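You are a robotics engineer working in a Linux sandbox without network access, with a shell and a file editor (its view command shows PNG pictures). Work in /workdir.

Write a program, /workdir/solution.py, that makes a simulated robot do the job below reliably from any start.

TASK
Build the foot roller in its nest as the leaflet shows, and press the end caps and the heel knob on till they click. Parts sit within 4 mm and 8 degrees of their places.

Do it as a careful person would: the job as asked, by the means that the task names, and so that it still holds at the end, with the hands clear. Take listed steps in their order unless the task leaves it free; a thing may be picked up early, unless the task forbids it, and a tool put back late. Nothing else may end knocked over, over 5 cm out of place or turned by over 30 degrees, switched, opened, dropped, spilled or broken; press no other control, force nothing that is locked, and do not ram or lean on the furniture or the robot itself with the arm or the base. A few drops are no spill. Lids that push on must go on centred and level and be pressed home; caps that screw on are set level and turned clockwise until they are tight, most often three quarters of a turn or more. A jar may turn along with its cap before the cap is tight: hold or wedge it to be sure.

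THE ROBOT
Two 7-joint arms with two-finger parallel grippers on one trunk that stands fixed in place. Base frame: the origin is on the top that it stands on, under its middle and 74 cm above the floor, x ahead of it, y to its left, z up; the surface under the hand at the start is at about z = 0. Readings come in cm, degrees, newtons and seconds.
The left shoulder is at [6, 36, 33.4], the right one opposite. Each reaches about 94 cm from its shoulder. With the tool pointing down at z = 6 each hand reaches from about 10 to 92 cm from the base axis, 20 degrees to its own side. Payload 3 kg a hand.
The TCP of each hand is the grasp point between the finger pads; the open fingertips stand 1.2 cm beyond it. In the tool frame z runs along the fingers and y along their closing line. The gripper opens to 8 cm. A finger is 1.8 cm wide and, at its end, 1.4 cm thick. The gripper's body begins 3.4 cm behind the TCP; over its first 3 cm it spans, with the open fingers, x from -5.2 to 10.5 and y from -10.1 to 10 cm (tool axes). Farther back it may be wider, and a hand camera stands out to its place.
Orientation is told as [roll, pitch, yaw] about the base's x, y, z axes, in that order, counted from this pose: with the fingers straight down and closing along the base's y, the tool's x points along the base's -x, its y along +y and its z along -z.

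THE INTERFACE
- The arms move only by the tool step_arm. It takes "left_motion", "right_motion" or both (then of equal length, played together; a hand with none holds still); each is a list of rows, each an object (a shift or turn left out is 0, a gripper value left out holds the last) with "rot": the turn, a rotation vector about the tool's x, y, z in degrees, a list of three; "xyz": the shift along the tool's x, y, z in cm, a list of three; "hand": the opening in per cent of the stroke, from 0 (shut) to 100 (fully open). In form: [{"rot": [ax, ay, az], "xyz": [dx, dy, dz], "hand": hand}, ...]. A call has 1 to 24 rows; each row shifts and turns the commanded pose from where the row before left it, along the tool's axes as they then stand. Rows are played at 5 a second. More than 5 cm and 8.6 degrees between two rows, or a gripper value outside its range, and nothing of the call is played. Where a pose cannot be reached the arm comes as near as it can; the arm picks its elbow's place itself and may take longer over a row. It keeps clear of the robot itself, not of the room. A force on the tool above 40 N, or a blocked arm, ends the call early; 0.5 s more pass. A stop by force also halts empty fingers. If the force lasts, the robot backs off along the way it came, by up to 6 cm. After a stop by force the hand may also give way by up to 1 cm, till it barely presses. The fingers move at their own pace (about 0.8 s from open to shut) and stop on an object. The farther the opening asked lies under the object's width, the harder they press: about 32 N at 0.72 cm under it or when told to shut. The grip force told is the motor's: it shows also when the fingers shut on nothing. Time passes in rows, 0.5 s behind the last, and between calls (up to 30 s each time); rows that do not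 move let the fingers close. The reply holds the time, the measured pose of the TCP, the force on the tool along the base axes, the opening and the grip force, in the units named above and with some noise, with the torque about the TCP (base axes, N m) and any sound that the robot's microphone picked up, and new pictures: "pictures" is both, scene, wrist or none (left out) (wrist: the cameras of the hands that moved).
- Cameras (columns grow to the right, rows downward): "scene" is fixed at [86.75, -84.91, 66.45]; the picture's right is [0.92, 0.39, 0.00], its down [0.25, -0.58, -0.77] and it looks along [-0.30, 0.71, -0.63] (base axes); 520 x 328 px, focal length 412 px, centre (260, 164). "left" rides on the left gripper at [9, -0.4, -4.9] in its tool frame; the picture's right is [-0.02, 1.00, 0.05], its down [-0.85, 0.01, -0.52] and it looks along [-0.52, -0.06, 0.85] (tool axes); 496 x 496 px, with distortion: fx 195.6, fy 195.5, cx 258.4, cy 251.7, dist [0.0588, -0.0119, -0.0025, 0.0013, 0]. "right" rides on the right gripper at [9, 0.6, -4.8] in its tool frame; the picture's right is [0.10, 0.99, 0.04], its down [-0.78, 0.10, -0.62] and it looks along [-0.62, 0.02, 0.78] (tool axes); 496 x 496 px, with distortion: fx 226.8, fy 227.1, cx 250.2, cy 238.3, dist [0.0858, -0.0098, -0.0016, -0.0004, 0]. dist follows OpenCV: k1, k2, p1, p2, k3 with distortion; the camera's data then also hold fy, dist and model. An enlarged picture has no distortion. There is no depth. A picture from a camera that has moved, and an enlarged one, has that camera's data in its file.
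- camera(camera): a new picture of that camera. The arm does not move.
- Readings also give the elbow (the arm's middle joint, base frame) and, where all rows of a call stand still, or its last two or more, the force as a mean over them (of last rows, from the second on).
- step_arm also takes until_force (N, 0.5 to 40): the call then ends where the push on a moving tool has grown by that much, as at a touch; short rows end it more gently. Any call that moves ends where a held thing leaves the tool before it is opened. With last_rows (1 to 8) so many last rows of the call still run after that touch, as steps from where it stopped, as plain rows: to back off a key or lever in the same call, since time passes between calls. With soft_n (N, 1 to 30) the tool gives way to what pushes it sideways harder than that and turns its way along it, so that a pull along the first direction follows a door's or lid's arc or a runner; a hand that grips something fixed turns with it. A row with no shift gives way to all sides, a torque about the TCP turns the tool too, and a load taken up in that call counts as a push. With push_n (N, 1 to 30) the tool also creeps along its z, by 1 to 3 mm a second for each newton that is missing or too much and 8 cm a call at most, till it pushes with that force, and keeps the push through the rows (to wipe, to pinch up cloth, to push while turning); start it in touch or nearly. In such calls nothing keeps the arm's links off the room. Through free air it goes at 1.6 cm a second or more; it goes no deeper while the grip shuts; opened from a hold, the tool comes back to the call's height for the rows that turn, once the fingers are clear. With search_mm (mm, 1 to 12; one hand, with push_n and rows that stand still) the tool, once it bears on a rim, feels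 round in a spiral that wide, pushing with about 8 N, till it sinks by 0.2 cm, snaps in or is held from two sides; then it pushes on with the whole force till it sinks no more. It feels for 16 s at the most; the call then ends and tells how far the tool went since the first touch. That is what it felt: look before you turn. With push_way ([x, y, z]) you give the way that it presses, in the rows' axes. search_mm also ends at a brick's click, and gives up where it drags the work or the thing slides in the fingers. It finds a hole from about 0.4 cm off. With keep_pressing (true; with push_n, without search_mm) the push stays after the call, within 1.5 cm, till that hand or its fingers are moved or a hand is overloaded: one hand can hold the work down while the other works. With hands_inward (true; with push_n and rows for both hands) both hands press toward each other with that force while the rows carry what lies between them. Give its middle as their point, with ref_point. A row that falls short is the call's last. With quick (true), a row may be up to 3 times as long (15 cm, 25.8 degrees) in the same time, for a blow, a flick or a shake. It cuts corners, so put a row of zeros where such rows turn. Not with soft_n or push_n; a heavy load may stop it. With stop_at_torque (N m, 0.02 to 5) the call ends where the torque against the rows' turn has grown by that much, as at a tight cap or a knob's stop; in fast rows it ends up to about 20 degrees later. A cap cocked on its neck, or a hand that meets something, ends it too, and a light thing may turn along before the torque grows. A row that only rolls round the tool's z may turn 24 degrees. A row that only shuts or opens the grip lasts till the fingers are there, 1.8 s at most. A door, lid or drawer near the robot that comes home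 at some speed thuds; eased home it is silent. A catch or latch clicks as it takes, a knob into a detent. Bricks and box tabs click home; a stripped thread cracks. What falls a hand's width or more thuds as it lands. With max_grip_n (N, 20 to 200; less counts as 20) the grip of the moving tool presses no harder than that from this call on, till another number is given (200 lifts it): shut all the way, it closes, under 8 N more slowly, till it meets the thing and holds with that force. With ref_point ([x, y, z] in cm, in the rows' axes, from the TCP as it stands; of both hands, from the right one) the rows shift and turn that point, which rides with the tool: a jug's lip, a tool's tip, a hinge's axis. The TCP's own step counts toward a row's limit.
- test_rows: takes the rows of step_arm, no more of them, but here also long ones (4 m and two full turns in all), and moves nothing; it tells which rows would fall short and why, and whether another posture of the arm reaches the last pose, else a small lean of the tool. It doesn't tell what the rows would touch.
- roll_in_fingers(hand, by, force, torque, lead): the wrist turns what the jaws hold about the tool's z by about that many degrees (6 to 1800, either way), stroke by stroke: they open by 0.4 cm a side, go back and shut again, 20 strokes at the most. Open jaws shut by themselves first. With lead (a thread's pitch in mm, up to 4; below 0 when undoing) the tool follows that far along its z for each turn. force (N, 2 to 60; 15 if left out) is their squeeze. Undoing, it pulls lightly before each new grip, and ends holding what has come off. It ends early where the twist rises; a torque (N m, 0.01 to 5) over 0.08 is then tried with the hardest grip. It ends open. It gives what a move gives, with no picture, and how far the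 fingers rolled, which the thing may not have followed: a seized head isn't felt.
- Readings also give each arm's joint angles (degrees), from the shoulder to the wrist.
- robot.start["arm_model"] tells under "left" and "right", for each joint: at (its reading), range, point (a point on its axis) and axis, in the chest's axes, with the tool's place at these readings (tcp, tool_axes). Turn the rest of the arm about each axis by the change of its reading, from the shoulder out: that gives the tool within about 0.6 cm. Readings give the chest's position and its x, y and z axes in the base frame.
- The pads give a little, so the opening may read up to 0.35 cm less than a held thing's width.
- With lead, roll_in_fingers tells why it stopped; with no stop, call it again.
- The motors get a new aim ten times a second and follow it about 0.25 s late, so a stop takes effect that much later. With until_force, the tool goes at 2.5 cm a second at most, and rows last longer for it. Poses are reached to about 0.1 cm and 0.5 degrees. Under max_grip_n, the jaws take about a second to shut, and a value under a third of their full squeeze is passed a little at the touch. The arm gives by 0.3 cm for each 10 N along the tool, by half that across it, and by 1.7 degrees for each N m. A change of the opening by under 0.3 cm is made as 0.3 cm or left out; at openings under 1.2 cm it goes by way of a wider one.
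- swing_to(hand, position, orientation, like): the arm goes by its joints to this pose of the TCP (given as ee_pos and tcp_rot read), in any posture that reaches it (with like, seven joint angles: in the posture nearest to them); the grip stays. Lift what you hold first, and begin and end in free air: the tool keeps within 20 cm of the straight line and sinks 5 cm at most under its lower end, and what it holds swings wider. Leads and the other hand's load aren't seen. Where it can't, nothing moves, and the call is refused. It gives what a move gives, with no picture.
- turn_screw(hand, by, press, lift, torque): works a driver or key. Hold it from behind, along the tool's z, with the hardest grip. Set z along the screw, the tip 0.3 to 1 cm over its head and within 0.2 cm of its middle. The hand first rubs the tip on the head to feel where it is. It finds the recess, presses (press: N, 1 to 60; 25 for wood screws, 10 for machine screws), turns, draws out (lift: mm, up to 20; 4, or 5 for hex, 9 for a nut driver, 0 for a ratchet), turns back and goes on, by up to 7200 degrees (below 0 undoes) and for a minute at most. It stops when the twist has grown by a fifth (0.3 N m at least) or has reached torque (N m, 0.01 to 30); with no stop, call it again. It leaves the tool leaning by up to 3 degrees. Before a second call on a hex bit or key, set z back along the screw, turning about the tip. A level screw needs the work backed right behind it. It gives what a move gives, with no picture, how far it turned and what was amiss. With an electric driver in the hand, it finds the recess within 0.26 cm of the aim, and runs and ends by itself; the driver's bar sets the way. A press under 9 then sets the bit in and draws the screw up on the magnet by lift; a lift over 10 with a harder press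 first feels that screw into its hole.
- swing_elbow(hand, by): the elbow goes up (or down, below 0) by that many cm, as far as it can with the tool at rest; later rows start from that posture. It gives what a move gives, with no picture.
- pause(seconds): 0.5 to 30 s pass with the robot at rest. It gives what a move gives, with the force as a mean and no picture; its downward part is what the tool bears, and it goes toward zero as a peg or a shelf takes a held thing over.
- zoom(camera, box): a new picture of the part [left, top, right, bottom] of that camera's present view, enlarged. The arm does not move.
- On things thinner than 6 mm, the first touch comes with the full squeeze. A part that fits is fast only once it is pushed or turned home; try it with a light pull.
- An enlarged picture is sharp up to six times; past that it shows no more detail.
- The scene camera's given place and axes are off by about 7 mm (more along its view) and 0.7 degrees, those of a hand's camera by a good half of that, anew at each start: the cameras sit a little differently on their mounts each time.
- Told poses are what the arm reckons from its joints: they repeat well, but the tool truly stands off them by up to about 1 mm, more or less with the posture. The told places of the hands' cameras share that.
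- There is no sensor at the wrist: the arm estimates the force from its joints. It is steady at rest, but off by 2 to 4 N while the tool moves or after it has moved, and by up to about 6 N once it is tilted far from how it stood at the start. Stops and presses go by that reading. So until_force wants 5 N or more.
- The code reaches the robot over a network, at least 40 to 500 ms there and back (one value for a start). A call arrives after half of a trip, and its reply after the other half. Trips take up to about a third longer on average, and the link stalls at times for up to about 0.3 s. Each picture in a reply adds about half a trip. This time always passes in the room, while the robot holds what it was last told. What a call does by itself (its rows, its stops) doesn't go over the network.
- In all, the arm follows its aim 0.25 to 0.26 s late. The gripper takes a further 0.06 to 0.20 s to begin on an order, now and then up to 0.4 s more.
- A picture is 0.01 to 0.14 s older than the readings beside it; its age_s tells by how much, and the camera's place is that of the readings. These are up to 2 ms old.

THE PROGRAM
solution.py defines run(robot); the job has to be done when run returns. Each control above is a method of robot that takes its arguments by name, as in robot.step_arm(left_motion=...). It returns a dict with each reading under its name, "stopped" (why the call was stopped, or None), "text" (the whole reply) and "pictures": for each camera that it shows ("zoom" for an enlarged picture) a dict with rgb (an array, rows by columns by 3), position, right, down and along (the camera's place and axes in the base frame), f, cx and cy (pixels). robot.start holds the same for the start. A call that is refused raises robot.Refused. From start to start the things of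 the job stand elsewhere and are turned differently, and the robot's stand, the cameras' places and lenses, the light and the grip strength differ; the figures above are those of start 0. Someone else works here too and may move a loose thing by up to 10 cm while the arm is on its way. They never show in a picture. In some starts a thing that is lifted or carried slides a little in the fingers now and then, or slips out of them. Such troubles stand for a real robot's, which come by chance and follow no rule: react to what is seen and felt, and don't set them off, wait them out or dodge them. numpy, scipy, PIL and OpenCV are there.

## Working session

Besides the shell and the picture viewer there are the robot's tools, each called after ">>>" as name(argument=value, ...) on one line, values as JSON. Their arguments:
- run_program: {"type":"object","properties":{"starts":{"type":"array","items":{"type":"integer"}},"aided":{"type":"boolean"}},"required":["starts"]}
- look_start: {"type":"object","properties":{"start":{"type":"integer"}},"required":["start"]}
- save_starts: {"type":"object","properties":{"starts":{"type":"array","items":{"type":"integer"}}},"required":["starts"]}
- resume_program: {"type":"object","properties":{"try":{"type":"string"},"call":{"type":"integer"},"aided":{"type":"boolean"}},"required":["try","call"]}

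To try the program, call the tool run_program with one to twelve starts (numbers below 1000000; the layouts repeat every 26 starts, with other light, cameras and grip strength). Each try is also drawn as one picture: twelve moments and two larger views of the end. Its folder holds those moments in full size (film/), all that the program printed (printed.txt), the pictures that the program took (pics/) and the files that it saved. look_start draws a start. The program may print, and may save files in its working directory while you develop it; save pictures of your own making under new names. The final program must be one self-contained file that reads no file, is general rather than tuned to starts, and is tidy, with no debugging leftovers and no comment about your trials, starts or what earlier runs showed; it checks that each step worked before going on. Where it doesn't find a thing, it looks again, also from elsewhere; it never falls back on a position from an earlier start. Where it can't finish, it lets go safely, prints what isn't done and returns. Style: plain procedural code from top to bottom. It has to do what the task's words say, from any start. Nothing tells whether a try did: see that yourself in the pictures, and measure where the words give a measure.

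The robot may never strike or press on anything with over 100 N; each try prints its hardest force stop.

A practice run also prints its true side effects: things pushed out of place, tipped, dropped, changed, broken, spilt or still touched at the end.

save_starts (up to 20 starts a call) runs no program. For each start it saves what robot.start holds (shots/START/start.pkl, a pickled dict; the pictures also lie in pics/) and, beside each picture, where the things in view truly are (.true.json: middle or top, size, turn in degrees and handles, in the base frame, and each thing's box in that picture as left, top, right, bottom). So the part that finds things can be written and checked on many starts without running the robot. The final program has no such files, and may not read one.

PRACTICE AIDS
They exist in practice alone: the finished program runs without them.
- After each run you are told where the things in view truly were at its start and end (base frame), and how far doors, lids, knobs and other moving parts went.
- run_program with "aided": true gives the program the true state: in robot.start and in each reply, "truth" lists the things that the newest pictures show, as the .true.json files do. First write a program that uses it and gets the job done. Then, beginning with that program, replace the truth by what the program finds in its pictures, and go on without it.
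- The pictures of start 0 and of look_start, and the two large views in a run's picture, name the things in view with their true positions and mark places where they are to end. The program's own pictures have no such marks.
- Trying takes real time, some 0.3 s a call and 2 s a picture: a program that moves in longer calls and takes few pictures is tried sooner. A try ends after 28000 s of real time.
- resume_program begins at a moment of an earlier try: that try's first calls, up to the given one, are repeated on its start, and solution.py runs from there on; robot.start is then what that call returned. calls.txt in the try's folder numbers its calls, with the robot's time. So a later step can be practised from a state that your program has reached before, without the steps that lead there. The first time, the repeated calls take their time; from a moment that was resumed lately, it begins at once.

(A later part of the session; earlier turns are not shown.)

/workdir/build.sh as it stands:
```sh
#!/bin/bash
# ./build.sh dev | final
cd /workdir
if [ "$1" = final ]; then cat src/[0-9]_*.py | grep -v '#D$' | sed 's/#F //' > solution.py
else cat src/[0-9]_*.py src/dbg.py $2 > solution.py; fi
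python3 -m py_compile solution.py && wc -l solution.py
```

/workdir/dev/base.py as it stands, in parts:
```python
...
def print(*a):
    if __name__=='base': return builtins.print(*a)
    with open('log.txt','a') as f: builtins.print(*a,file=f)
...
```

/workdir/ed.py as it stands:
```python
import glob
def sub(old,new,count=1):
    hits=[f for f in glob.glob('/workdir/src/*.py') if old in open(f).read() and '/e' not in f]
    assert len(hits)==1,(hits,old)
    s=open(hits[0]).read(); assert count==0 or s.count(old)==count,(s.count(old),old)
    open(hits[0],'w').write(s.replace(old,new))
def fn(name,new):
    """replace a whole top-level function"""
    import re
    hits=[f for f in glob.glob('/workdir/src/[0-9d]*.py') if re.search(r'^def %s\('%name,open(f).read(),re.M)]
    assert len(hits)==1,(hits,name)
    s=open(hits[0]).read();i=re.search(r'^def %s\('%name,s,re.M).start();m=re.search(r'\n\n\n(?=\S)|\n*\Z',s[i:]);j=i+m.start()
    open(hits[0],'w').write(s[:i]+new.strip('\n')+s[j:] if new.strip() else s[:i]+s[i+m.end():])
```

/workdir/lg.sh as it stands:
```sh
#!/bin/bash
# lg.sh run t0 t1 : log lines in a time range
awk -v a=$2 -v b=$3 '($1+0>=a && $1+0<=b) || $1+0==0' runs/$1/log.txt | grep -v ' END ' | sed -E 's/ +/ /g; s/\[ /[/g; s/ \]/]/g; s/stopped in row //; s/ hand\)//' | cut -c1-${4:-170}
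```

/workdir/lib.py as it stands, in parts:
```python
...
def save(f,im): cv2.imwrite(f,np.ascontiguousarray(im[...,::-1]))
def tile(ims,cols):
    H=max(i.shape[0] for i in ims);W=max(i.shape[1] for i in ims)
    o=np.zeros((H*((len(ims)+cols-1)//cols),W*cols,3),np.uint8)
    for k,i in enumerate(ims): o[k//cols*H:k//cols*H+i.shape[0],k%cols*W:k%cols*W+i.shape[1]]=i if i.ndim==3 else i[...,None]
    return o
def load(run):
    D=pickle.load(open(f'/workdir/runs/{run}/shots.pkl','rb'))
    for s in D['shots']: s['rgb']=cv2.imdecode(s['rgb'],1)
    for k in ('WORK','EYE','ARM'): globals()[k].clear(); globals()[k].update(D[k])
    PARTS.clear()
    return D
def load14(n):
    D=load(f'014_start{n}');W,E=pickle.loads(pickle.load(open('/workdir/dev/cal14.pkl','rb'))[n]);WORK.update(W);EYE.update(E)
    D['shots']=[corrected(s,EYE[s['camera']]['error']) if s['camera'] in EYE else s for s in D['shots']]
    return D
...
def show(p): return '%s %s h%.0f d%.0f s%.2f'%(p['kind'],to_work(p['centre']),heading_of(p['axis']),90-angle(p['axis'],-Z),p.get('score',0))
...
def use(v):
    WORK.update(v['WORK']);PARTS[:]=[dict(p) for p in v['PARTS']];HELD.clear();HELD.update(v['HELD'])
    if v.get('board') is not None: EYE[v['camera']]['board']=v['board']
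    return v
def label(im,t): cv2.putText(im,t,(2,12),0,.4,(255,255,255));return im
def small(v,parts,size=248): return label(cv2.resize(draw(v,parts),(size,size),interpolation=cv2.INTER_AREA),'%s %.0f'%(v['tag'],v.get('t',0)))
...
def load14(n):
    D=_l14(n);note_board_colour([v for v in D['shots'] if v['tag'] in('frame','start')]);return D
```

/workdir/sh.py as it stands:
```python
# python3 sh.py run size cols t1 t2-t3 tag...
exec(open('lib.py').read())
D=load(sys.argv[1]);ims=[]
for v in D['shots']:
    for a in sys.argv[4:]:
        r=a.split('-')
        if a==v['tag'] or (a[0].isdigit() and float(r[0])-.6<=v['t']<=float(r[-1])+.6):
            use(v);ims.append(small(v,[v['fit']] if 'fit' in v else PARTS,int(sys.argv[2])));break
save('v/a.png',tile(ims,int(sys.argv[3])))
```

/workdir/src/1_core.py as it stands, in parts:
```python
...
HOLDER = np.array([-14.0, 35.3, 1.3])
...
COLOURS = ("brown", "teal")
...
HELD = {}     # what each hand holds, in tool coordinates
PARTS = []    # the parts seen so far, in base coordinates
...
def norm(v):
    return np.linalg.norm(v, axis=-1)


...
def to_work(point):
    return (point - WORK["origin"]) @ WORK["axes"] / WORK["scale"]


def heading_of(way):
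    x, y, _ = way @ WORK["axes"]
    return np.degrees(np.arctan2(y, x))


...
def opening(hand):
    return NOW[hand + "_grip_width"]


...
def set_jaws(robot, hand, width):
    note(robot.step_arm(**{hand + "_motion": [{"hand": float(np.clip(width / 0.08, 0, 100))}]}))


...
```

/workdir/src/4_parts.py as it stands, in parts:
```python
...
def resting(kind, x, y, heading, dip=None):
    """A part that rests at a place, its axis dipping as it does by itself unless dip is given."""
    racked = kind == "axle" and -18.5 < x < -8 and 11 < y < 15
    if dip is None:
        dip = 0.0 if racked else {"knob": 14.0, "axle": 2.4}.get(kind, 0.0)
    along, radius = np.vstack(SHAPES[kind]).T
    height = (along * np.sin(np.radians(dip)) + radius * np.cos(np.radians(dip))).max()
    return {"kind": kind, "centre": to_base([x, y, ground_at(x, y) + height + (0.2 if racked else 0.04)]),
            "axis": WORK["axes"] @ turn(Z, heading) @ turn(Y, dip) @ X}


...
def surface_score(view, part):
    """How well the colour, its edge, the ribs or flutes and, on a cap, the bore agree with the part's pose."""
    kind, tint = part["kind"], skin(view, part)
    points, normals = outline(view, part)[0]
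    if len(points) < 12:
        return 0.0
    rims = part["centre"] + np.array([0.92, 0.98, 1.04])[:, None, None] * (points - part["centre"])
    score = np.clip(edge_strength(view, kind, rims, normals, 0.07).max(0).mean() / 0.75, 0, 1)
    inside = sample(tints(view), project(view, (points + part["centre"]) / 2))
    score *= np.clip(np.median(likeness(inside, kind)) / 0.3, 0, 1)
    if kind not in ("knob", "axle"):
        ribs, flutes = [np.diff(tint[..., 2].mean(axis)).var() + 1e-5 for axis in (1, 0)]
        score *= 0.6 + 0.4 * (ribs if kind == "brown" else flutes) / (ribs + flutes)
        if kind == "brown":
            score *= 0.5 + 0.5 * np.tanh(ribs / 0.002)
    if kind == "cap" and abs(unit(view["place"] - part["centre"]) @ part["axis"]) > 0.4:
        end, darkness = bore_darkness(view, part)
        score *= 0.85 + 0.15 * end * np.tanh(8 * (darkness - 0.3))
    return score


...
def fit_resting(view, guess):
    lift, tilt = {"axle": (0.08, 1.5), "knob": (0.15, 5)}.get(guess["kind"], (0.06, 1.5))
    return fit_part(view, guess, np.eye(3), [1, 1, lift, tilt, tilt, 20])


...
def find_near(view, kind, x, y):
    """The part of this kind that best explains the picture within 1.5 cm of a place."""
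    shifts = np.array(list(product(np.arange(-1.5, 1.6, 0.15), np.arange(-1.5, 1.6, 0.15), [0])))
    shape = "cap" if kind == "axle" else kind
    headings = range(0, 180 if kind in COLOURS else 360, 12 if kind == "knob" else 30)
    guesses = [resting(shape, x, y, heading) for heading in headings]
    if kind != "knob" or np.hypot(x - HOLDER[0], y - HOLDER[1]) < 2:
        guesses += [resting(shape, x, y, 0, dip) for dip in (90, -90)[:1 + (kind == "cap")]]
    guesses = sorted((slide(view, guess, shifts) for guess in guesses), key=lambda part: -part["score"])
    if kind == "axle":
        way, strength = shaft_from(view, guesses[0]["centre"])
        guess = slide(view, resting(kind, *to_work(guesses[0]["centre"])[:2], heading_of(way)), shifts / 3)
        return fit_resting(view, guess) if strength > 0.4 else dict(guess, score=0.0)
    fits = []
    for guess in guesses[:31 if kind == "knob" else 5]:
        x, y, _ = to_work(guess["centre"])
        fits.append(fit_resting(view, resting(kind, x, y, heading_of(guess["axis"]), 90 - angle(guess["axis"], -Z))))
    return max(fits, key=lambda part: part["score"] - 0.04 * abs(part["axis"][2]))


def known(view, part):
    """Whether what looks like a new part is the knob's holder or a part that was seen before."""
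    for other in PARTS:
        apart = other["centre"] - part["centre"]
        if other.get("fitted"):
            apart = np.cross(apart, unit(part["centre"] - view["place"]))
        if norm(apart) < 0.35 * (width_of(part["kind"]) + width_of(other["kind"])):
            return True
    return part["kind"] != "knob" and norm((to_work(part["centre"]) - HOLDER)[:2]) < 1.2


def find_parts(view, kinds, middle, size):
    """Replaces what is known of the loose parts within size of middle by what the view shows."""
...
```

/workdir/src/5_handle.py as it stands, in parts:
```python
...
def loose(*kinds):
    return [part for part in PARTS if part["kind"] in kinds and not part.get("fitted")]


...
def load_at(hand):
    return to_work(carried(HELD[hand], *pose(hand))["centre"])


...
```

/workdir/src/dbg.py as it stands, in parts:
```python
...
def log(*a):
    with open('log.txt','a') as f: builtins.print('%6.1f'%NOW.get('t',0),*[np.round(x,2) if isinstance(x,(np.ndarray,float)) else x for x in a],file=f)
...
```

```bash
cd /workdir && cat > e_tmp.py <<'EOF'
from ed import *
sub('- HOLDER)[:2]) < 1.2','- HOLDER)[:2]) < 2')
EOF
python3 e_tmp.py; rm e_tmp.py; python3 dev/t_find.py | grep -c "4c"; cat > /tmp/t.py <<'EOF'
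exec(open('/workdir/lib.py').read())
D=load('025_start9');ims=[]
for v in D['shots']:
    if v['tag']=='survey' and 'brown' in v['kinds']:
        use(v);ims.append(small(v,PARTS,496))
        for p in loose('brown'):
            x,y,_=to_work(p['centre'])
            print(v['t'],show(p),'|',show(fit_resting(v,resting('brown',x,y,90))))
save('v/a.png',tile(ims[:2],2))
EOF
rm -f v/a.png; python3 /tmp/t.py
```

```text
2
165.3 brown [ -0.6  -19.9    1.72] h90 d0 s0.88 | brown [ -0.6  -19.9    1.72] h90 d0 s0.87
165.3 brown [ -7.25 -25.66   1.74] h85 d-0 s0.85 | brown [ -7.27 -25.75   1.73] h85 d-0 s0.87
165.3 brown [ -0.6  -31.79   1.48] h19 d89 s0.55 | brown [ -0.61 -31.65   1.73] h90 d-0 s0.41
165.3 brown [ -7.3  -30.57   1.49] h-156 d89 s0.54 | brown [ -7.27 -30.37   1.74] h84 d-0 s0.44
165.3 brown [  6.28 -30.32   1.72] h96 d-0 s0.53 | brown [  6.27 -30.27   1.72] h96 d-0 s0.47
165.3 brown [-14.27 -32.96   1.47] h146 d88 s0.49 | brown [-14.09 -32.95   1.73] h80 d-0 s0.36
450.6 brown [ -7.4  -30.73   1.48] h168 d90 s0.71 | brown [ -7.35 -30.58   1.73] h84 d-0 s0.59
450.6 brown [ -0.74 -31.84   1.48] h-1 d89 s0.58 | brown [ -0.68 -31.69   1.73] h90 d-0 s0.40
450.6 brown [-14.39 -33.04   1.48] h127 d89 s0.50 | brown [-14.17 -32.93   1.73] h81 d-0 s0.38
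450.6 brown [  6.23 -30.36   1.7 ] h96 d-1 s0.47 | brown [  6.22 -30.37   1.71] h96 d-1 s0.49
752.2 brown [ -0.49 -31.8    1.49] h23 d89 s0.60 | brown [ -0.58 -31.55   1.72] h90 d-0 s0.40
752.2 brown [-14.3  -33.04   1.47] h115 d89 s0.48 | brown [-14.06 -32.91   1.73] h82 d-0 s0.38
```

View /workdir/v/a.png

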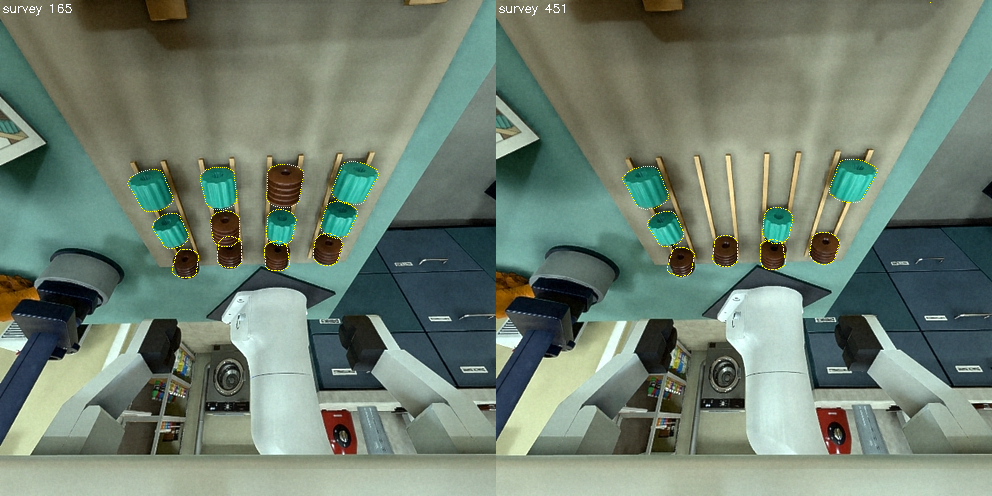

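```bash
cd /workdir && cat > e_tmp.py <<'EOF'
from ed import *
sub('''        score *= 0.6 + 0.4 * (ribs if kind == "brown" else flutes) / (ribs + flutes)
        if kind == "brown":
            score *= 0.5 + 0.5 * np.tanh(ribs / 0.002)
''','''        grain = 0.6 + 0.4 * (ribs if kind == "brown" else flutes) / (ribs + flutes)
        if kind == "brown":
            grain *= 0.5 + 0.5 * np.tanh(ribs / 0.002)
        score *= grain ** min(1, view["f"] / norm(part["centre"] - view["place"]) / 14)
''')
sub('''part["score"] - 0.04 * abs(part["axis"][2]))''','''part["score"] - (0.15 if kind in COLOURS else 0.04) * abs(part["axis"][2]))''')
EOF
python3 e_tmp.py; rm e_tmp.py; python3 dev/t_find.py; python3 /tmp/t.py | cut -c1-60; cat > /tmp/t2.py <<'EOF'
exec(open('/workdir/lib.py').read())
ims=[]
for n in (83,88):
    D=load14(n)
    for v in [v for v in D['shots'] if v['tag']=='caps']:
        PARTS.clear();find_parts(v,('knob','cap'),(-4,39),(18,13));print(n,[show(p) for p in PARTS if p['kind']=='cap']);ims.append(small(v,PARTS,330))
save('v/a.png',tile(ims,4))
EOF
rm -f v/a.png; python3 /tmp/t2.py
```

```text
78 | 3a75 k98? | 3a70 k98? | 1k90 3c89 | 1k94 3c89 | 6b59 6t81 | 6b65 6t86
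79 | 2a79 a90! c97? | 2a80 a76! | 1k93 3c93 | 1k95 3c93 | 6b62 6t87 | 6b62 6t89
80 | 3a82 | 3a87 | 1k92 3c91 | 1k91 3c93 | 6b60 6t85 | 6b65 6t84
81 | 2a78 a85! | 2a71 a85! c89? | 1k95 3c87 | 1k96 3c84 | 6b58 6t80 | 6b63 6t79
83 | 3a75 c96? | 3a79 | 1k92 4c89 | 1k91 4c87 | 5b73 6t89 b49? | 6b74 6t87
84 | 3a73 | 3a52 | 1k91 3c92 | 1k91 3c92 | 4b51 6t78 b59! b42! | 5b53 6t77 b50!
85 | 3a61 | 3a56 | 1k88 3c69 | 1k89 3c85 | 5b48 6t85 | 5b48 6t75 b63!
86 | 3a68 | 3a78 | 1k88 3c71 | 1k85 3c63 | 6b64 6t82 | 6b58 6t80
87 | 3a68 | 3a72 | 1k83 3c88 | 1k81 3c91 | 6b69 6t81 | 6b56 6t81
88 | 2a80 a78! | 2a85 a75! | 1k88 4c81 | 1k90 4c81 | 6b65 6t83 | 6b63 6t80
brown [-0.    0.01 -0.01  0.12] [0.13 0.22 0.08 4.77]
teal [-0.01  0.01 -0.06  0.08] [0.13 0.08 0.1  2.44]
axle [-0.06 -0.01 -0.04  0.37] [0.14 0.11 0.14 1.24]
cap [-0.01  0.04  0.04 -0.13] [0.08 0.08 0.09 1.75]
165.3 brown [ -0.6  -19.9    1.72] h90 d0 s0.88 | brown [ -0
165.3 brown [ -7.25 -25.66   1.74] h85 d-0 s0.85 | brown [ -
165.3 brown [ -0.6  -31.79   1.48] h19 d89 s0.55 | brown [ -
165.3 brown [ -7.3  -30.57   1.49] h-156 d89 s0.54 | brown [
165.3 brown [  6.28 -30.32   1.72] h96 d-0 s0.53 | brown [  
165.3 brown [-14.27 -32.96   1.47] h146 d88 s0.49 | brown [-
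450.6 brown [ -7.4  -30.73   1.48] h168 d90 s0.71 | brown [ 
450.6 brown [ -0.74 -31.84   1.48] h-1 d89 s0.58 | brown [ -
450.6 brown [-14.39 -33.04   1.48] h127 d89 s0.50 | brown [-
450.6 brown [  6.23 -30.36   1.7 ] h96 d-1 s0.47 | brown [  
752.2 brown [ -0.49 -31.8    1.49] h23 d89 s0.60 | brown [ -
752.2 brown [-14.3  -33.04   1.47] h115 d89 s0.48 | brown [-
83 ['cap [-5.44 35.35  1.09] h91 d-0 s0.96', 'cap [-1.66 35.09  1.09] h-86 d-0 s0.92', 'cap [ 6.16 37.18  1.09] h-93 d0 s0.91', 'cap [-17.29  28.62   1.09] h-92 d-0 s0.90']
83 ['cap [-1.59 35.13  1.09] h-84 d0 s0.94', 'cap [-5.36 35.38  1.09] h90 d-1 s0.92', 'cap [ 6.23 37.13  1.09] h87 d0 s0.90', 'cap [-17.18  28.67   1.09] h-90 d-0 s0.87']
88 ['cap [ 0.35 35.39  1.09] h90 d-1 s0.95', 'cap [-5.36 35.39  1.09] h-91 d0 s0.94', 'cap [ 6.2  35.41  1.09] h91 d-0 s0.91', 'cap [-17.14  28.69   1.08] h-90 d0 s0.82']
88 ['cap [-5.27 35.13  1.08] h92 d-0 s0.95', 'cap [ 6.25 35.28  1.09] h89 d-0 s0.94', 'cap [ 0.5  35.32  1.08] h92 d-0 s0.93', 'cap [-17.07  28.78   1.08] h-90 d0 s0.82']
```

```bash
cd /workdir && cat > e_tmp.py <<'EOF'
from ed import *
sub('-18.5 < x < -8 and 11 < y < 15','-18.5 < x < -8 and 10 < y < 30')
EOF
python3 e_tmp.py; rm e_tmp.py; ./build.sh dev
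```

```text
1708 solution.py
```

>>> run_program(starts=[31,32,33,36], aided=true)

```text
start 31: the program ran to its end; ended at 1449 s after 812 calls; force stops 0; side effects: none; picture: runs/027_start31/film.png
truly, at the start (base frame, cm): ribbed brown roller middle [62.5, -38.6, 1.7], turned 4.0 degrees; fluted teal roller middle [69.9, -49.2, 1.8], turned -176.0 degrees; fluted teal roller middle [56.6, -44.6, 1.8], turned -176.0 degrees; ribbed brown roller middle [56.2, -39.0, 1.8], turned -176.0 degrees; roller axle middle [51.3, -0.5, 1.3], turned -176.0 degrees; fluted teal roller middle [63.3, -49.6, 1.7], turned 4.0 degrees; ribbed brown roller middle [62.9, -44.1, 1.7], turned 4.0 degrees; ribbed brown roller middle [50.2, -45.0, 1.8], turned -176.0 degrees; fluted teal roller middle [56.8, -48.8, 1.7], turned 6.0 degrees; roller axle middle [47.6, -0.7, 1.3], turned -176.0 degrees; ribbed brown roller middle [69.3, -43.6, 1.7], turned 4.0 degrees; fluted teal roller middle [50.5, -50.6, 1.8], turned 0.0 degrees; fluted teal roller middle [68.9, -38.1, 1.7], turned 4.0 degrees; ribbed brown roller middle [49.6, -39.5, 1.7], turned 4.0 degrees; roller axle middle [43.9, -1.0, 1.3], turned 4.0 degrees; axle end cap middle [65.0, 16.1, 1.1], turned -178.0 degrees
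truly, at the end (base frame, cm): ribbed brown roller middle [67.2, -15.3, 2.7], turned -176.0 degrees; fluted teal roller middle [56.1, -21.6, 2.7], turned 4.0 degrees; fluted teal roller middle [67.6, -20.8, 2.7], turned -176.0 degrees; ribbed brown roller middle [67.8, -23.6, 2.7], turned -176.0 degrees; roller axle middle [67.4, -19.0, 2.8], turned 4.0 degrees; fluted teal roller middle [62.1, -24.0, 2.7], turned -176.0 degrees; ribbed brown roller middle [61.9, -21.2, 2.7], turned -176.0 degrees; ribbed brown roller middle [55.7, -16.1, 2.7], turned -176.0 degrees; fluted teal roller middle [61.5, -15.7, 2.7], turned -176.0 degrees; roller axle middle [56.0, -19.8, 2.8], turned 4.0 degrees; ribbed brown roller middle [56.3, -24.4, 2.7], turned -176.0 degrees; fluted teal roller middle [55.9, -18.9, 2.7], turned 4.0 degrees; fluted teal roller middle [67.4, -18.0, 2.7], turned -176.0 degrees; ribbed brown roller middle [61.7, -18.5, 2.7], turned -176.0 degrees; roller axle middle [61.7, -19.4, 2.8], turned 4.0 degrees; axle end cap middle [56.6, -28.0, 2.8], turned -176.0 degrees
The foot roller is built.

start 32: the program ran to its end; ended at 1405 s after 823 calls; force stops 0; side effects: none; picture: runs/027_start32/film.png
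truly, at the start (base frame, cm): ribbed brown roller middle [43.3, -44.3, 2.2], turned -2.0 degrees; fluted teal roller middle [64.0, -45.1, 2.2], turned -2.0 degrees; fluted teal roller middle [57.3, -38.9, 2.2], turned -1.0 degrees; ribbed brown roller middle [64.2, -39.2, 2.2], turned -2.0 degrees; roller axle middle [50.1, 2.8, 1.7], turned 178.0 degrees; fluted teal roller middle [56.9, -50.7, 2.2], turned -2.0 degrees; ribbed brown roller middle [57.1, -44.8, 2.2], turned -4.0 degrees; ribbed brown roller middle [50.5, -38.7, 2.2], turned -178.0 degrees; fluted teal roller middle [50.4, -44.6, 2.2], turned 178.0 degrees; roller axle middle [46.1, 3.0, 1.7], turned 178.0 degrees; ribbed brown roller middle [43.2, -50.2, 2.2], turned -178.0 degrees; fluted teal roller middle [50.2, -50.5, 2.2], turned 178.0 degrees; fluted teal roller middle [63.8, -51.0, 2.2], turned -2.0 degrees; ribbed brown roller middle [43.6, -38.4, 2.2], turned 0.0 degrees; roller axle middle [42.2, 3.1, 1.7], turned 178.0 degrees; axle end cap middle [66.5, 17.0, 1.5], turned -2.0 degrees
truly, at the end (base frame, cm): ribbed brown roller middle [52.8, -14.3, 3.3], turned 178.0 degrees; fluted teal roller middle [64.8, -20.6, 3.3], turned 178.0 degrees; fluted teal roller middle [64.9, -17.7, 3.3], turned 178.0 degrees; ribbed brown roller middle [65.0, -14.7, 3.3], turned 178.0 degrees; roller axle middle [64.9, -18.7, 3.3], turned -2.0 degrees; fluted teal roller middle [58.6, -23.3, 3.3], turned 178.0 degrees; ribbed brown roller middle [58.7, -20.4, 3.3], turned 178.0 degrees; ribbed brown roller middle [64.7, -23.6, 3.3], turned -2.0 degrees; fluted teal roller middle [58.9, -14.4, 3.3], turned 178.0 degrees; roller axle middle [58.8, -18.4, 3.3], turned -2.0 degrees; ribbed brown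 roller middle [52.5, -23.1, 3.3], turned -2.0 degrees; fluted teal roller middle [52.7, -17.2, 3.3], turned 178.0 degrees; fluted teal roller middle [52.6, -20.2, 3.3], turned 178.0 degrees; ribbed brown roller middle [58.8, -17.4, 3.3], turned 178.0 degrees; roller axle middle [52.7, -18.2, 3.3], turned -2.0 degrees; axle end cap middle [64.6, -27.4, 3.3], turned 178.0 degrees
The foot roller is built.

start 33: the program ran to its end; ended at 1617 s after 900 calls; force stops 0; side effects: none; picture: runs/027_start33/film.png
truly, at the start (base frame, cm): ribbed brown roller middle [30.4, -30.8, 1.7], turned -35.0 degrees; fluted teal roller middle [35.2, -25.6, 1.7], turned -42.0 degrees; fluted teal roller middle [30.4, -20.9, 1.7], turned -44.0 degrees; ribbed brown roller middle [17.0, -15.4, 1.7], turned -48.0 degrees; roller axle middle [56.1, 18.6, 1.2], turned 136.0 degrees; fluted teal roller middle [25.8, -15.9, 1.7], turned -42.0 degrees; ribbed brown roller middle [34.4, -16.7, 1.7], turned -44.0 degrees; ribbed brown roller middle [38.9, -21.9, 1.7], turned 138.0 degrees; fluted teal roller middle [24.6, -7.4, 1.7], turned -44.0 degrees; roller axle middle [53.3, 21.3, 1.2], turned 136.0 degrees; ribbed brown roller middle [26.5, -25.3, 1.7], turned 136.0 degrees; fluted teal roller middle [20.6, -11.6, 1.7], turned -44.0 degrees; fluted teal roller middle [29.5, -12.1, 1.7], turned -41.0 degrees; ribbed brown roller middle [21.5, -20.5, 1.7], turned -44.0 degrees; roller axle middle [51.0, 24.6, 1.2], turned 136.0 degrees; axle end cap middle [78.6, 19.9, 1.0], turned -40.0 degrees
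truly, at the end (base frame, cm): ribbed brown roller middle [41.0, -1.9, 2.8], turned -44.0 degrees; fluted teal roller middle [51.7, -8.0, 2.8], turned -44.0 degrees; fluted teal roller middle [45.3, -6.0, 2.8], turned -44.0 degrees; ribbed brown roller middle [47.0, 4.4, 2.8], turned 136.0 degrees; roller axle middle [53.0, -6.6, 2.8], turned -44.0 degrees; fluted teal roller middle [45.0, 2.3, 2.8], turned -44.0 degrees; ribbed brown roller middle [49.7, -10.1, 2.8], turned 136.0 degrees; ribbed brown roller middle [55.7, -3.8, 2.8], turned -44.0 degrees; fluted teal roller middle [51.3, 0.3, 2.8], turned 136.0 degrees; roller axle middle [48.6, -2.6, 2.8], turned -44.0 degrees; ribbed brown roller middle [49.3, -1.8, 2.8], turned -44.0 degrees; fluted teal roller middle [43.0, 0.2, 2.8], turned -44.0 degrees; fluted teal roller middle [53.7, -5.9, 2.8], turned 136.0 degrees; ribbed brown roller middle [47.3, -3.9, 2.8], turned 136.0 degrees; roller axle middle [44.3, 1.6, 2.8], turned -44.0 degrees; axle end cap middle [38.4, -4.6, 2.8], turned 136.0 degrees
The foot roller is built.

start 36: the program ran to its end; ended at 1450 s after 787 calls; force stops 0; side effects: none; picture: runs/027_start36/film.png
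truly, at the start (base frame, cm): ribbed brown roller middle [78.9, -14.5, 1.7], turned -128.0 degrees; fluted teal roller middle [60.6, -26.1, 1.8], turned -129.0 degrees; fluted teal roller middle [69.1, -15.5, 1.8], turned 55.0 degrees; ribbed brown roller middle [73.4, -10.2, 1.7], turned 51.0 degrees; roller axle middle [31.4, 3.4, 1.3], turned -129.0 degrees; fluted teal roller middle [73.8, -19.1, 1.8], turned -129.0 degrees; ribbed brown roller middle [77.5, -22.2, 1.8], turned -127.0 degrees; ribbed brown roller middle [69.6, -33.6, 1.7], turned 51.0 degrees; fluted teal roller middle [64.9, -20.7, 1.8], turned -129.0 degrees; roller axle middle [29.0, 0.3, 1.3], turned -129.0 degrees; ribbed brown roller middle [69.3, -24.6, 1.7], turned 51.0 degrees; fluted teal roller middle [74.0, -28.1, 1.8], turned -129.0 degrees; fluted teal roller middle [65.0, -29.9, 1.7], turned 51.0 degrees; ribbed brown roller middle [82.5, -17.6, 1.7], turned 51.0 degrees; roller axle middle [26.5, -2.8, 1.3], turned 51.0 degrees; axle end cap middle [29.8, 24.8, 1.1], turned -129.0 degrees
truly, at the end (base frame, cm): ribbed brown roller middle [61.2, -0.7, 2.8], turned 51.0 degrees; fluted teal roller middle [50.5, 0.2, 2.8], turned 51.0 degrees; fluted teal roller middle [56.6, 3.0, 2.8], turned -129.0 degrees; ribbed brown roller middle [54.3, 4.9, 2.8], turned -129.0 degrees; roller axle middle [57.4, 2.4, 2.9], turned 51.0 degrees; fluted teal roller middle [57.4, -5.4, 2.8], turned 51.0 degrees; ribbed brown roller middle [55.1, -3.5, 2.8], turned 51.0 degrees; ribbed brown roller middle [46.7, -4.6, 2.8], turned -129.0 degrees; fluted teal roller middle [58.9, 1.2, 2.8], turned 51.0 degrees; roller axle middle [49.8, -7.0, 2.9], turned -129.0 degrees; ribbed brown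 roller middle [52.8, -1.7, 2.8], turned -129.0 degrees; fluted teal roller middle [51.3, -8.3, 2.8], turned -129.0 degrees; fluted teal roller middle [49.0, -6.4, 2.8], turned -129.0 degrees; ribbed brown roller middle [53.6, -10.1, 2.8], turned -129.0 degrees; roller axle middle [53.6, -2.3, 2.9], turned 51.0 degrees; axle end cap middle [64.2, -3.1, 2.9], turned -129.0 degrees
The foot roller is built.
```

```bash
cd /workdir; ./odd.sh 027_start31 027_start32 027_start33 027_start36; cat > fin.py <<'EOF'
exec(open('lib.py').read())
ims=[]
for r in sys.argv[2:]:
    D=load(r)
    for v in [v for v in D['shots'] if v['tag']=='final']: ims.append(label(cv2.resize(v['rgb'],(int(sys.argv[1]),)*2,interpolation=cv2.INTER_AREA),r))
save('v/a.png',tile(ims,4))
EOF
rm -f v/a.png; python3 fin.py 340 027_start31 027_start32 027_start33 027_start36
```

```text
== 027_start31 snaps 4 grips 20 closes 20 lowered 13 pushed 3 surveys 15 F 32.7
594.3 lowered -4.37 [-0.04 -4.32 6.05] [0. 1.2 2.7]
== 027_start32 snaps 4 grips 21 closes 21 lowered 12 pushed 3 surveys 13 F 39.6
673.8 !! stopped in row 5 (right hand): the held thing left the tool; the commanded pose is now the measured one
675.4 LOST right brown [-14.03 -25.77 6.93]
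1323.2 inspect knob 0.94 [-0.05 -0.04 0.08] [-9.2 -3.1 6.2] guess err None 3.5
== 027_start33 snaps 4 grips 24 closes 25 lowered 12 pushed 3 surveys 12 F 25.9
444.7 inspect teal 0.76 [-0.32 0.02 0.02] [0.2 0. 4.8] guess err [0.13 -0.05 -0.02 1.6 90. ] 3.38
525.7 posture left [85. 31. -10. 119. 10. 31. 114.] [90. 31. -14. 119. 14. 31. 111.] [-0.01 -0.03 -0.02] 0.94
1457.3 inspect knob 0.91 [-0.22 0.04 0.23] [9.9 -1.5 -10.3] guess err None 3.5
1461.7 inspect knob 0.93 [0.14 0.01 -0.03] [7.1 -2. -12.9] guess err None 3.5
== 027_start36 snaps 4 grips 20 closes 22 lowered 12 pushed 3 surveys 12 F 44.7
```

View /workdir/v/a.png

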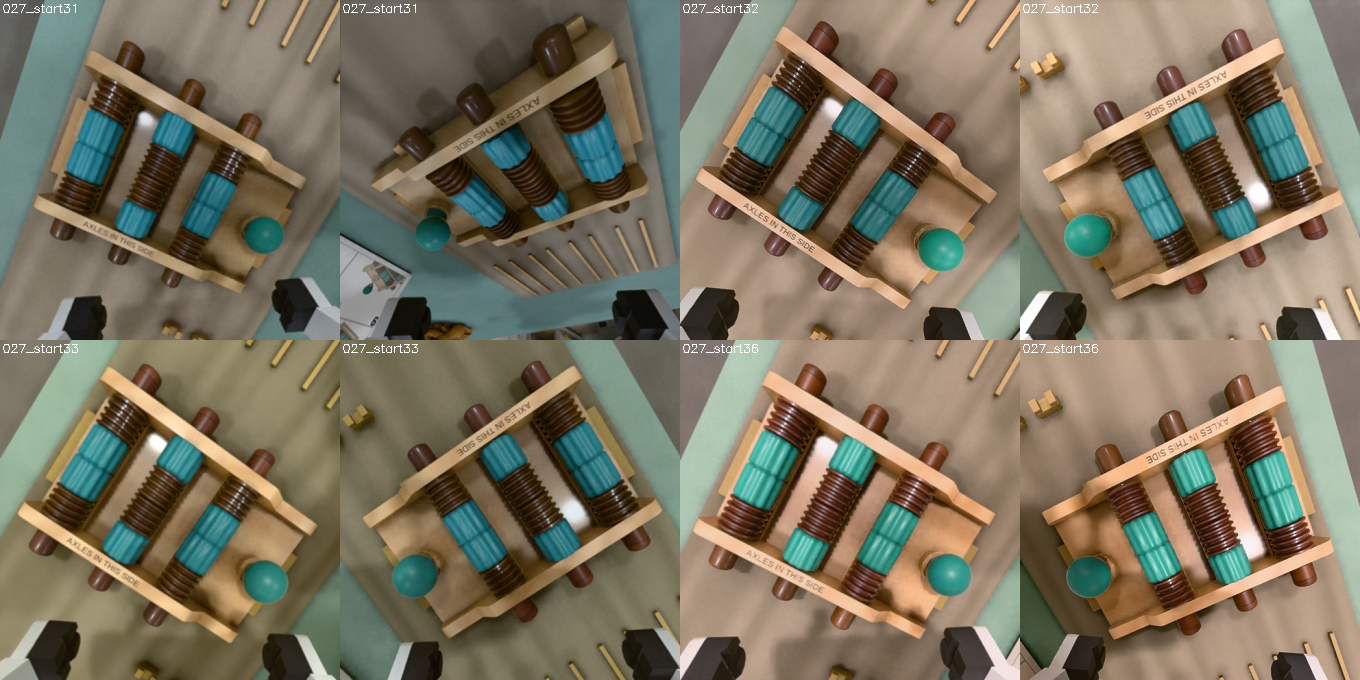

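```bash
cd /workdir && ./lg.sh 027_start33 1425 1560 150 | grep -v "press [0-9]"; ./lg.sh 027_start32 660 720 150; ./lg.sh 027_start32 1320 1345 150 | grep -v "press [0-9]"; rm -f v/a.png; python3 sh.py 027_start33 260 5 1425-1540
```

```text
1433.2 survey left ('knob',) (-4, 39) [('knob', 1)]
1433.2 fetch knob [0.42 42.09 1.33] h45 d7 s0.81 ('left', [15, 50, -4, 108, 19, -21, -187], [0.49, 0.49, -0.72], 4.87) None 0.02
1439.9 posture left [15. 50. -4. 108. 19. -21. -187.] [26. 52. -25. 108. -19. -21. -140.] [-0. 0.03 -0.06] 8.77
1440.7 close left knob [0.5 42.07 1.18] h45 d14 s0.80 err None
1448.2 grip 3.5 3.47 25.8 [-2.7 -3.6 6.] [0.03 -0.15 0.15]
1457.3 inspect knob 0.91 [-0.22 0.04 0.23] [9.9 -1.5 -10.3] guess err None 3.5
1461.7 inspect knob 0.93 [0.14 0.01 -0.03] [7.1 -2. -12.9] guess err None 3.5
1469.2 let go knob [1.88 15.09 1.91] h90 d14 s0.93
1470.8 fetch knob [1.88 15.09 1.91] h90 d14 s0.93 ('left', [28, 34, 0, 112, 0, 34, -105], [0.0, 0.0, -1.0], 4.87) [2. 15. 1.89] 16.86
1490.2 close left knob [2.14 15.03 1.85] h92 d13 s0.94 err None
1497.8 grip 3.5 3.47 26.0 [-1. -0.3 1.7] [-0. 0.07 -0.02]
1509.4 inspect knob 0.94 [0.13 0.01 0.05] [-0.4 0.3 1.6] guess err None 3.5
1516.5 let go knob [2.01 15.06 1.81] h-90 d14 s0.94
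1518.2 fetch knob [2.01 15.06 1.81] h-90 d14 s0.94 ('left', [15, 45, 3, 94, 40, 69, 41], [0.01, -0.69, -0.72], 4.87) None 0.02
1522.3 close left knob [2.02 15.18 1.74] h-90 d14 s0.94 err None
1530.3 grip 3.47 3.47 26.1 [-2.2 -0.9 0.1] [0.06 0.04 0.05]
1541.3 inspect knob 0.94 [0.09 -0.01 -0.15] [-1.9 -0.7 1.1] guess err None 3.47
1545.4 !! 9 (left: touch 
1545.4 on rim [-0.06 0.1 0.89]
1555.5 !! 3 (left: it sank and bears again, or is held from two sides; the commanded pose is now the measured one snap
1557.1 slipped on [-0.01 0.09 -0.08] [-0.96 -1.74 -0.3]
 664.6 posture right [-12. 8. -0. 159. -0. 14. -100.] [-55. 10. 37. 158. -24. 15. -83.] [-0.07 -0. 0.01] 9.9
 665.3 close right brown [-14.07 -25.74 1.73] h90 d-0 s0.82 err [0.02 -0.03 -0.06 -0.76 90.]
 672.0 grip 3.43 3.46 39.4 [1.5 2.5 1.8] [0.04 -0.03 -0.05]
 673.8 !! 5 (right: the held thing left the tool; the commanded pose is now the measured one 
 675.4 LOST right brown [-14.03 -25.77 6.93]
 687.6 survey right ('brown',) (np.float64(-14.027855448230113), np.float64(-25.771851171109567)) [('brown', 2)]
 687.6 fetch brown [-13.97 -25.44 1.74] h89 d0 s0.68 ('right', [-12, 8, 0, 159, 0, 14, -99], [0.0, 0.0, -1.0], 4.86) None 0.01
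 700.2 close right brown [-13.98 -25.48 1.72] h89 d0 s0.84 err [0.02 -0.07 -0.06 -0.25 90.]
 706.8 grip 3.43 3.46 39.9 [0.7 0.8 1.] [0.04 -0. -0.1]
 718.4 inspect brown 0.76 [-0.1 -0.01 -0.03] [0. 0. 2.4] guess err [0.02 0.02 0. -0.4 90.] 3.43
 718.4 refit 0.97 [-0.04 -0.05 -0.02] 0.05
1323.2 inspect knob 0.94 [-0.05 -0.04 0.08] [-9.2 -3.1 6.2] guess err None 3.5
1327.8 slipped on [-0.02 0.02 0.33] [-1.03 -2.04 -0.6]
1337.1 !! None snap
1339.7 let go knob [-11.88 -0.09 4.83] h-170 d90 s0.94
```

View /workdir/v/a.png

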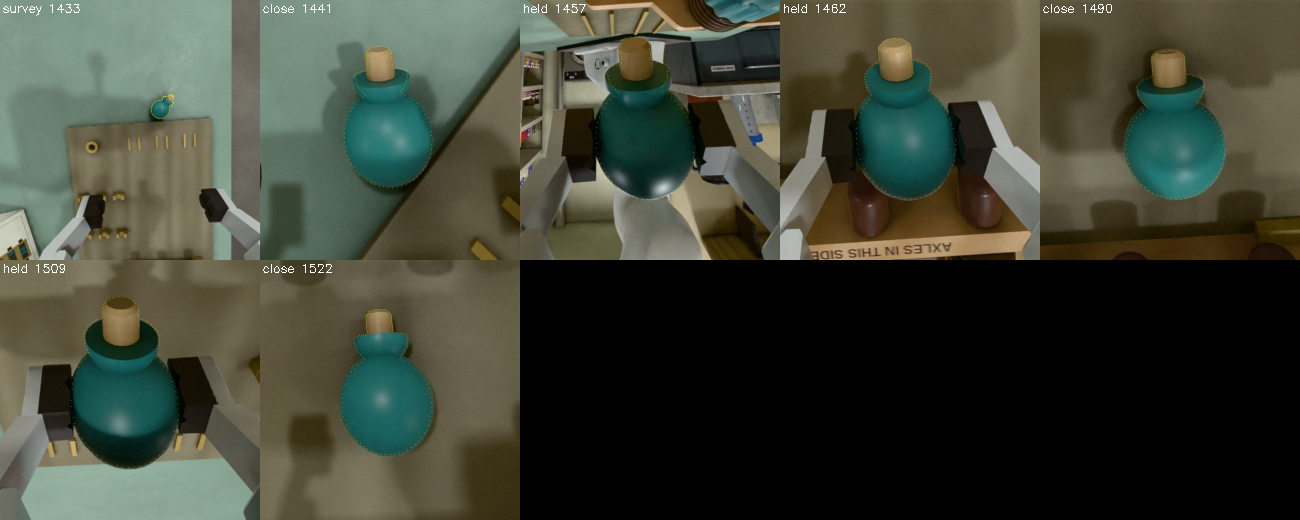

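```bash
cd /workdir && cat > src/e10.py <<'EOF'


_play=play; _take=take; N={}; CUR={}
def take(robot,hand,part,*a):
    k='roller' if part['kind'] in COLOURS else part['kind']
    N[k]=N.get(k,0)+1
    plans=[{('roller',2):(2,.5),('roller',5):(2,.95),('axle',1):(1,1),('axle',3):(2,.6),('cap',1):(1,1),('cap',3):(2,.9),('knob',1):(1,1)},
           {('roller',1):(2,.9),('roller',7):(2,.85),('roller',12):(2,1),('axle',2):(2,.3),('cap',2):(2,.7),('knob',1):(2,.9)}]
    CUR.update(drop=plans[int(heading_of(X)<-20)].get((k,N[k])),calls=0)
    return _take(robot,hand,part,*a)
def play(robot,ways,**o):
    for hand,way in ways.items():
        if hand in HELD and CUR.get('drop'):
            CUR['calls']+=1
            if CUR['calls']==CUR['drop'][0]:
                _play(robot,{hand:way[:max(1,int(len(way)*CUR.pop('drop')[1]))]},**o)
                log('DROP',HELD[hand]['kind'],load_at(hand))
                set_jaws(robot,hand,opening(hand)+.6);set_jaws(robot,hand,0)
                return False
    return _play(robot,ways,**o)
EOF
./build.sh dev src/e10.py
```

```text
1728 solution.py
```

>>> run_program(starts=[34,29], aided=true)

```text
start 34: the program ran to its end; ended at 1116 s after 588 calls; force stops 0; side effects: none; picture: runs/028_start34/film.png
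truly, at the start (base frame, cm): ribbed brown roller middle [51.7, -53.7, 1.9], turned 4.0 degrees; fluted teal roller middle [58.3, -53.3, 1.9], turned 4.0 degrees; fluted teal roller middle [64.8, -47.7, 1.9], turned -174.0 degrees; ribbed brown roller middle [65.2, -52.8, 1.9], turned -176.0 degrees; roller axle middle [52.8, -1.8, 1.5], turned -176.0 degrees; fluted teal roller middle [71.1, -40.9, 1.9], turned -176.0 degrees; ribbed brown roller middle [71.8, -52.4, 1.9], turned 179.0 degrees; ribbed brown roller middle [57.6, -41.8, 1.9], turned 4.0 degrees; fluted teal roller middle [58.1, -47.5, 1.9], turned -176.0 degrees; roller axle middle [49.0, -2.1, 1.5], turned -176.0 degrees; ribbed brown roller middle [71.5, -46.6, 1.9], turned -176.0 degrees; fluted teal roller middle [64.4, -41.3, 1.9], turned -176.0 degrees; fluted teal roller middle [51.3, -48.0, 1.9], turned 4.0 degrees; ribbed brown roller middle [50.9, -42.3, 1.9], turned 4.0 degrees; roller axle middle [45.2, -2.3, 1.5], turned -176.0 degrees; axle end cap middle [67.3, 13.6, 1.3], turned 4.0 degrees
truly, at the end (base frame, cm): ribbed brown roller middle [57.2, -17.6, 2.9], turned -176.0 degrees; fluted teal roller middle [57.6, -23.4, 2.9], turned -176.0 degrees; fluted teal roller middle [63.1, -17.5, 3.0], turned 4.0 degrees; ribbed brown roller middle [63.5, -23.2, 3.0], turned 4.0 degrees; roller axle middle [69.3, -20.9, 3.0], turned 4.0 degrees; fluted teal roller middle [69.2, -20.0, 3.0], turned -176.0 degrees; ribbed brown roller middle [57.7, -26.4, 2.9], turned 4.0 degrees; ribbed brown roller middle [69.0, -17.1, 3.0], turned -176.0 degrees; fluted teal roller middle [63.7, -26.1, 3.0], turned 4.0 degrees; roller axle middle [49.2, -0.4, 1.8], turned 28.0 degrees; ribbed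 brown roller middle [69.6, -25.7, 3.0], turned -176.0 degrees; fluted teal roller middle [69.4, -22.8, 3.0], turned 4.0 degrees; fluted teal roller middle [57.4, -20.5, 2.9], turned -176.0 degrees; ribbed brown roller middle [63.3, -20.4, 3.0], turned -176.0 degrees; roller axle middle [63.4, -21.3, 3.0], turned 4.0 degrees; axle end cap middle [67.3, 13.6, 1.3], turned 3.0 degrees
Not done: the axle of row 3, and all steps after it

start 29: the program ran to its end; ended at 4911 s after 1580 calls; force stops 0; side effects: none; picture: runs/028_start29/film.png
truly, at the start (base frame, cm): ribbed brown roller middle [71.2, -15.1, 2.2], turned -144.0 degrees; fluted teal roller middle [78.9, -23.8, 2.2], turned -139.0 degrees; fluted teal roller middle [55.8, -28.6, 2.2], turned 41.0 degrees; ribbed brown roller middle [74.0, -18.2, 2.2], turned -141.0 degrees; roller axle middle [32.7, 5.2, 1.7], turned -139.0 degrees; fluted teal roller middle [73.7, -28.4, 2.2], turned 41.0 degrees; ribbed brown roller middle [61.0, -24.0, 2.2], turned 44.0 degrees; ribbed brown roller middle [68.7, -32.7, 2.2], turned -139.0 degrees; fluted teal roller middle [69.9, -24.0, 2.2], turned 43.0 degrees; roller axle middle [29.8, 2.7, 1.7], turned -139.0 degrees; ribbed brown roller middle [65.5, -18.9, 2.2], turned 38.0 degrees; fluted teal roller middle [63.5, -37.3, 2.2], turned 41.0 degrees; fluted teal roller middle [59.7, -32.9, 2.2], turned 41.0 degrees; ribbed brown roller middle [64.9, -28.3, 2.2], turned -139.0 degrees; roller axle middle [25.4, -1.9, 1.2], turned -154.0 degrees; axle end cap middle [34.9, 26.5, 1.5], turned 41.0 degrees
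truly, at the end (base frame, cm): ribbed brown roller middle [55.2, 2.8, 3.3], turned -139.0 degrees; fluted teal roller middle [49.7, -9.2, 3.2], turned 41.0 degrees; fluted teal roller middle [59.0, -1.6, 3.3], turned -139.0 degrees; ribbed brown roller middle [52.5, -3.3, 3.3], turned 41.0 degrees; roller axle middle [57.7, -0.1, 3.3], turned 41.0 degrees; fluted teal roller middle [56.3, -7.7, 3.3], turned -139.0 degrees; ribbed brown roller middle [56.5, -19.6, 1.9], turned 58.0 degrees; ribbed brown roller middle [45.9, -4.8, 3.2], turned 41.0 degrees; fluted teal roller middle [57.1, 0.6, 3.3], turned -139.0 degrees; roller axle middle [53.2, -4.0, 3.3], turned -139.0 degrees; ribbed brown roller middle [60.9, -3.8, 3.3], turned -139.0 degrees; fluted teal roller middle [47.8, -7.0, 3.2], turned -139.0 degrees; fluted teal roller middle [50.6, -1.1, 3.3], turned -139.0 degrees; ribbed brown roller middle [54.4, -5.5, 3.3], turned 41.0 degrees; roller axle middle [25.4, -1.9, 1.2], turned -154.0 degrees; axle end cap middle [34.9, 26.5, 1.5], turned 41.0 degrees
Not done: the rollers of row 3, and all steps after them
```

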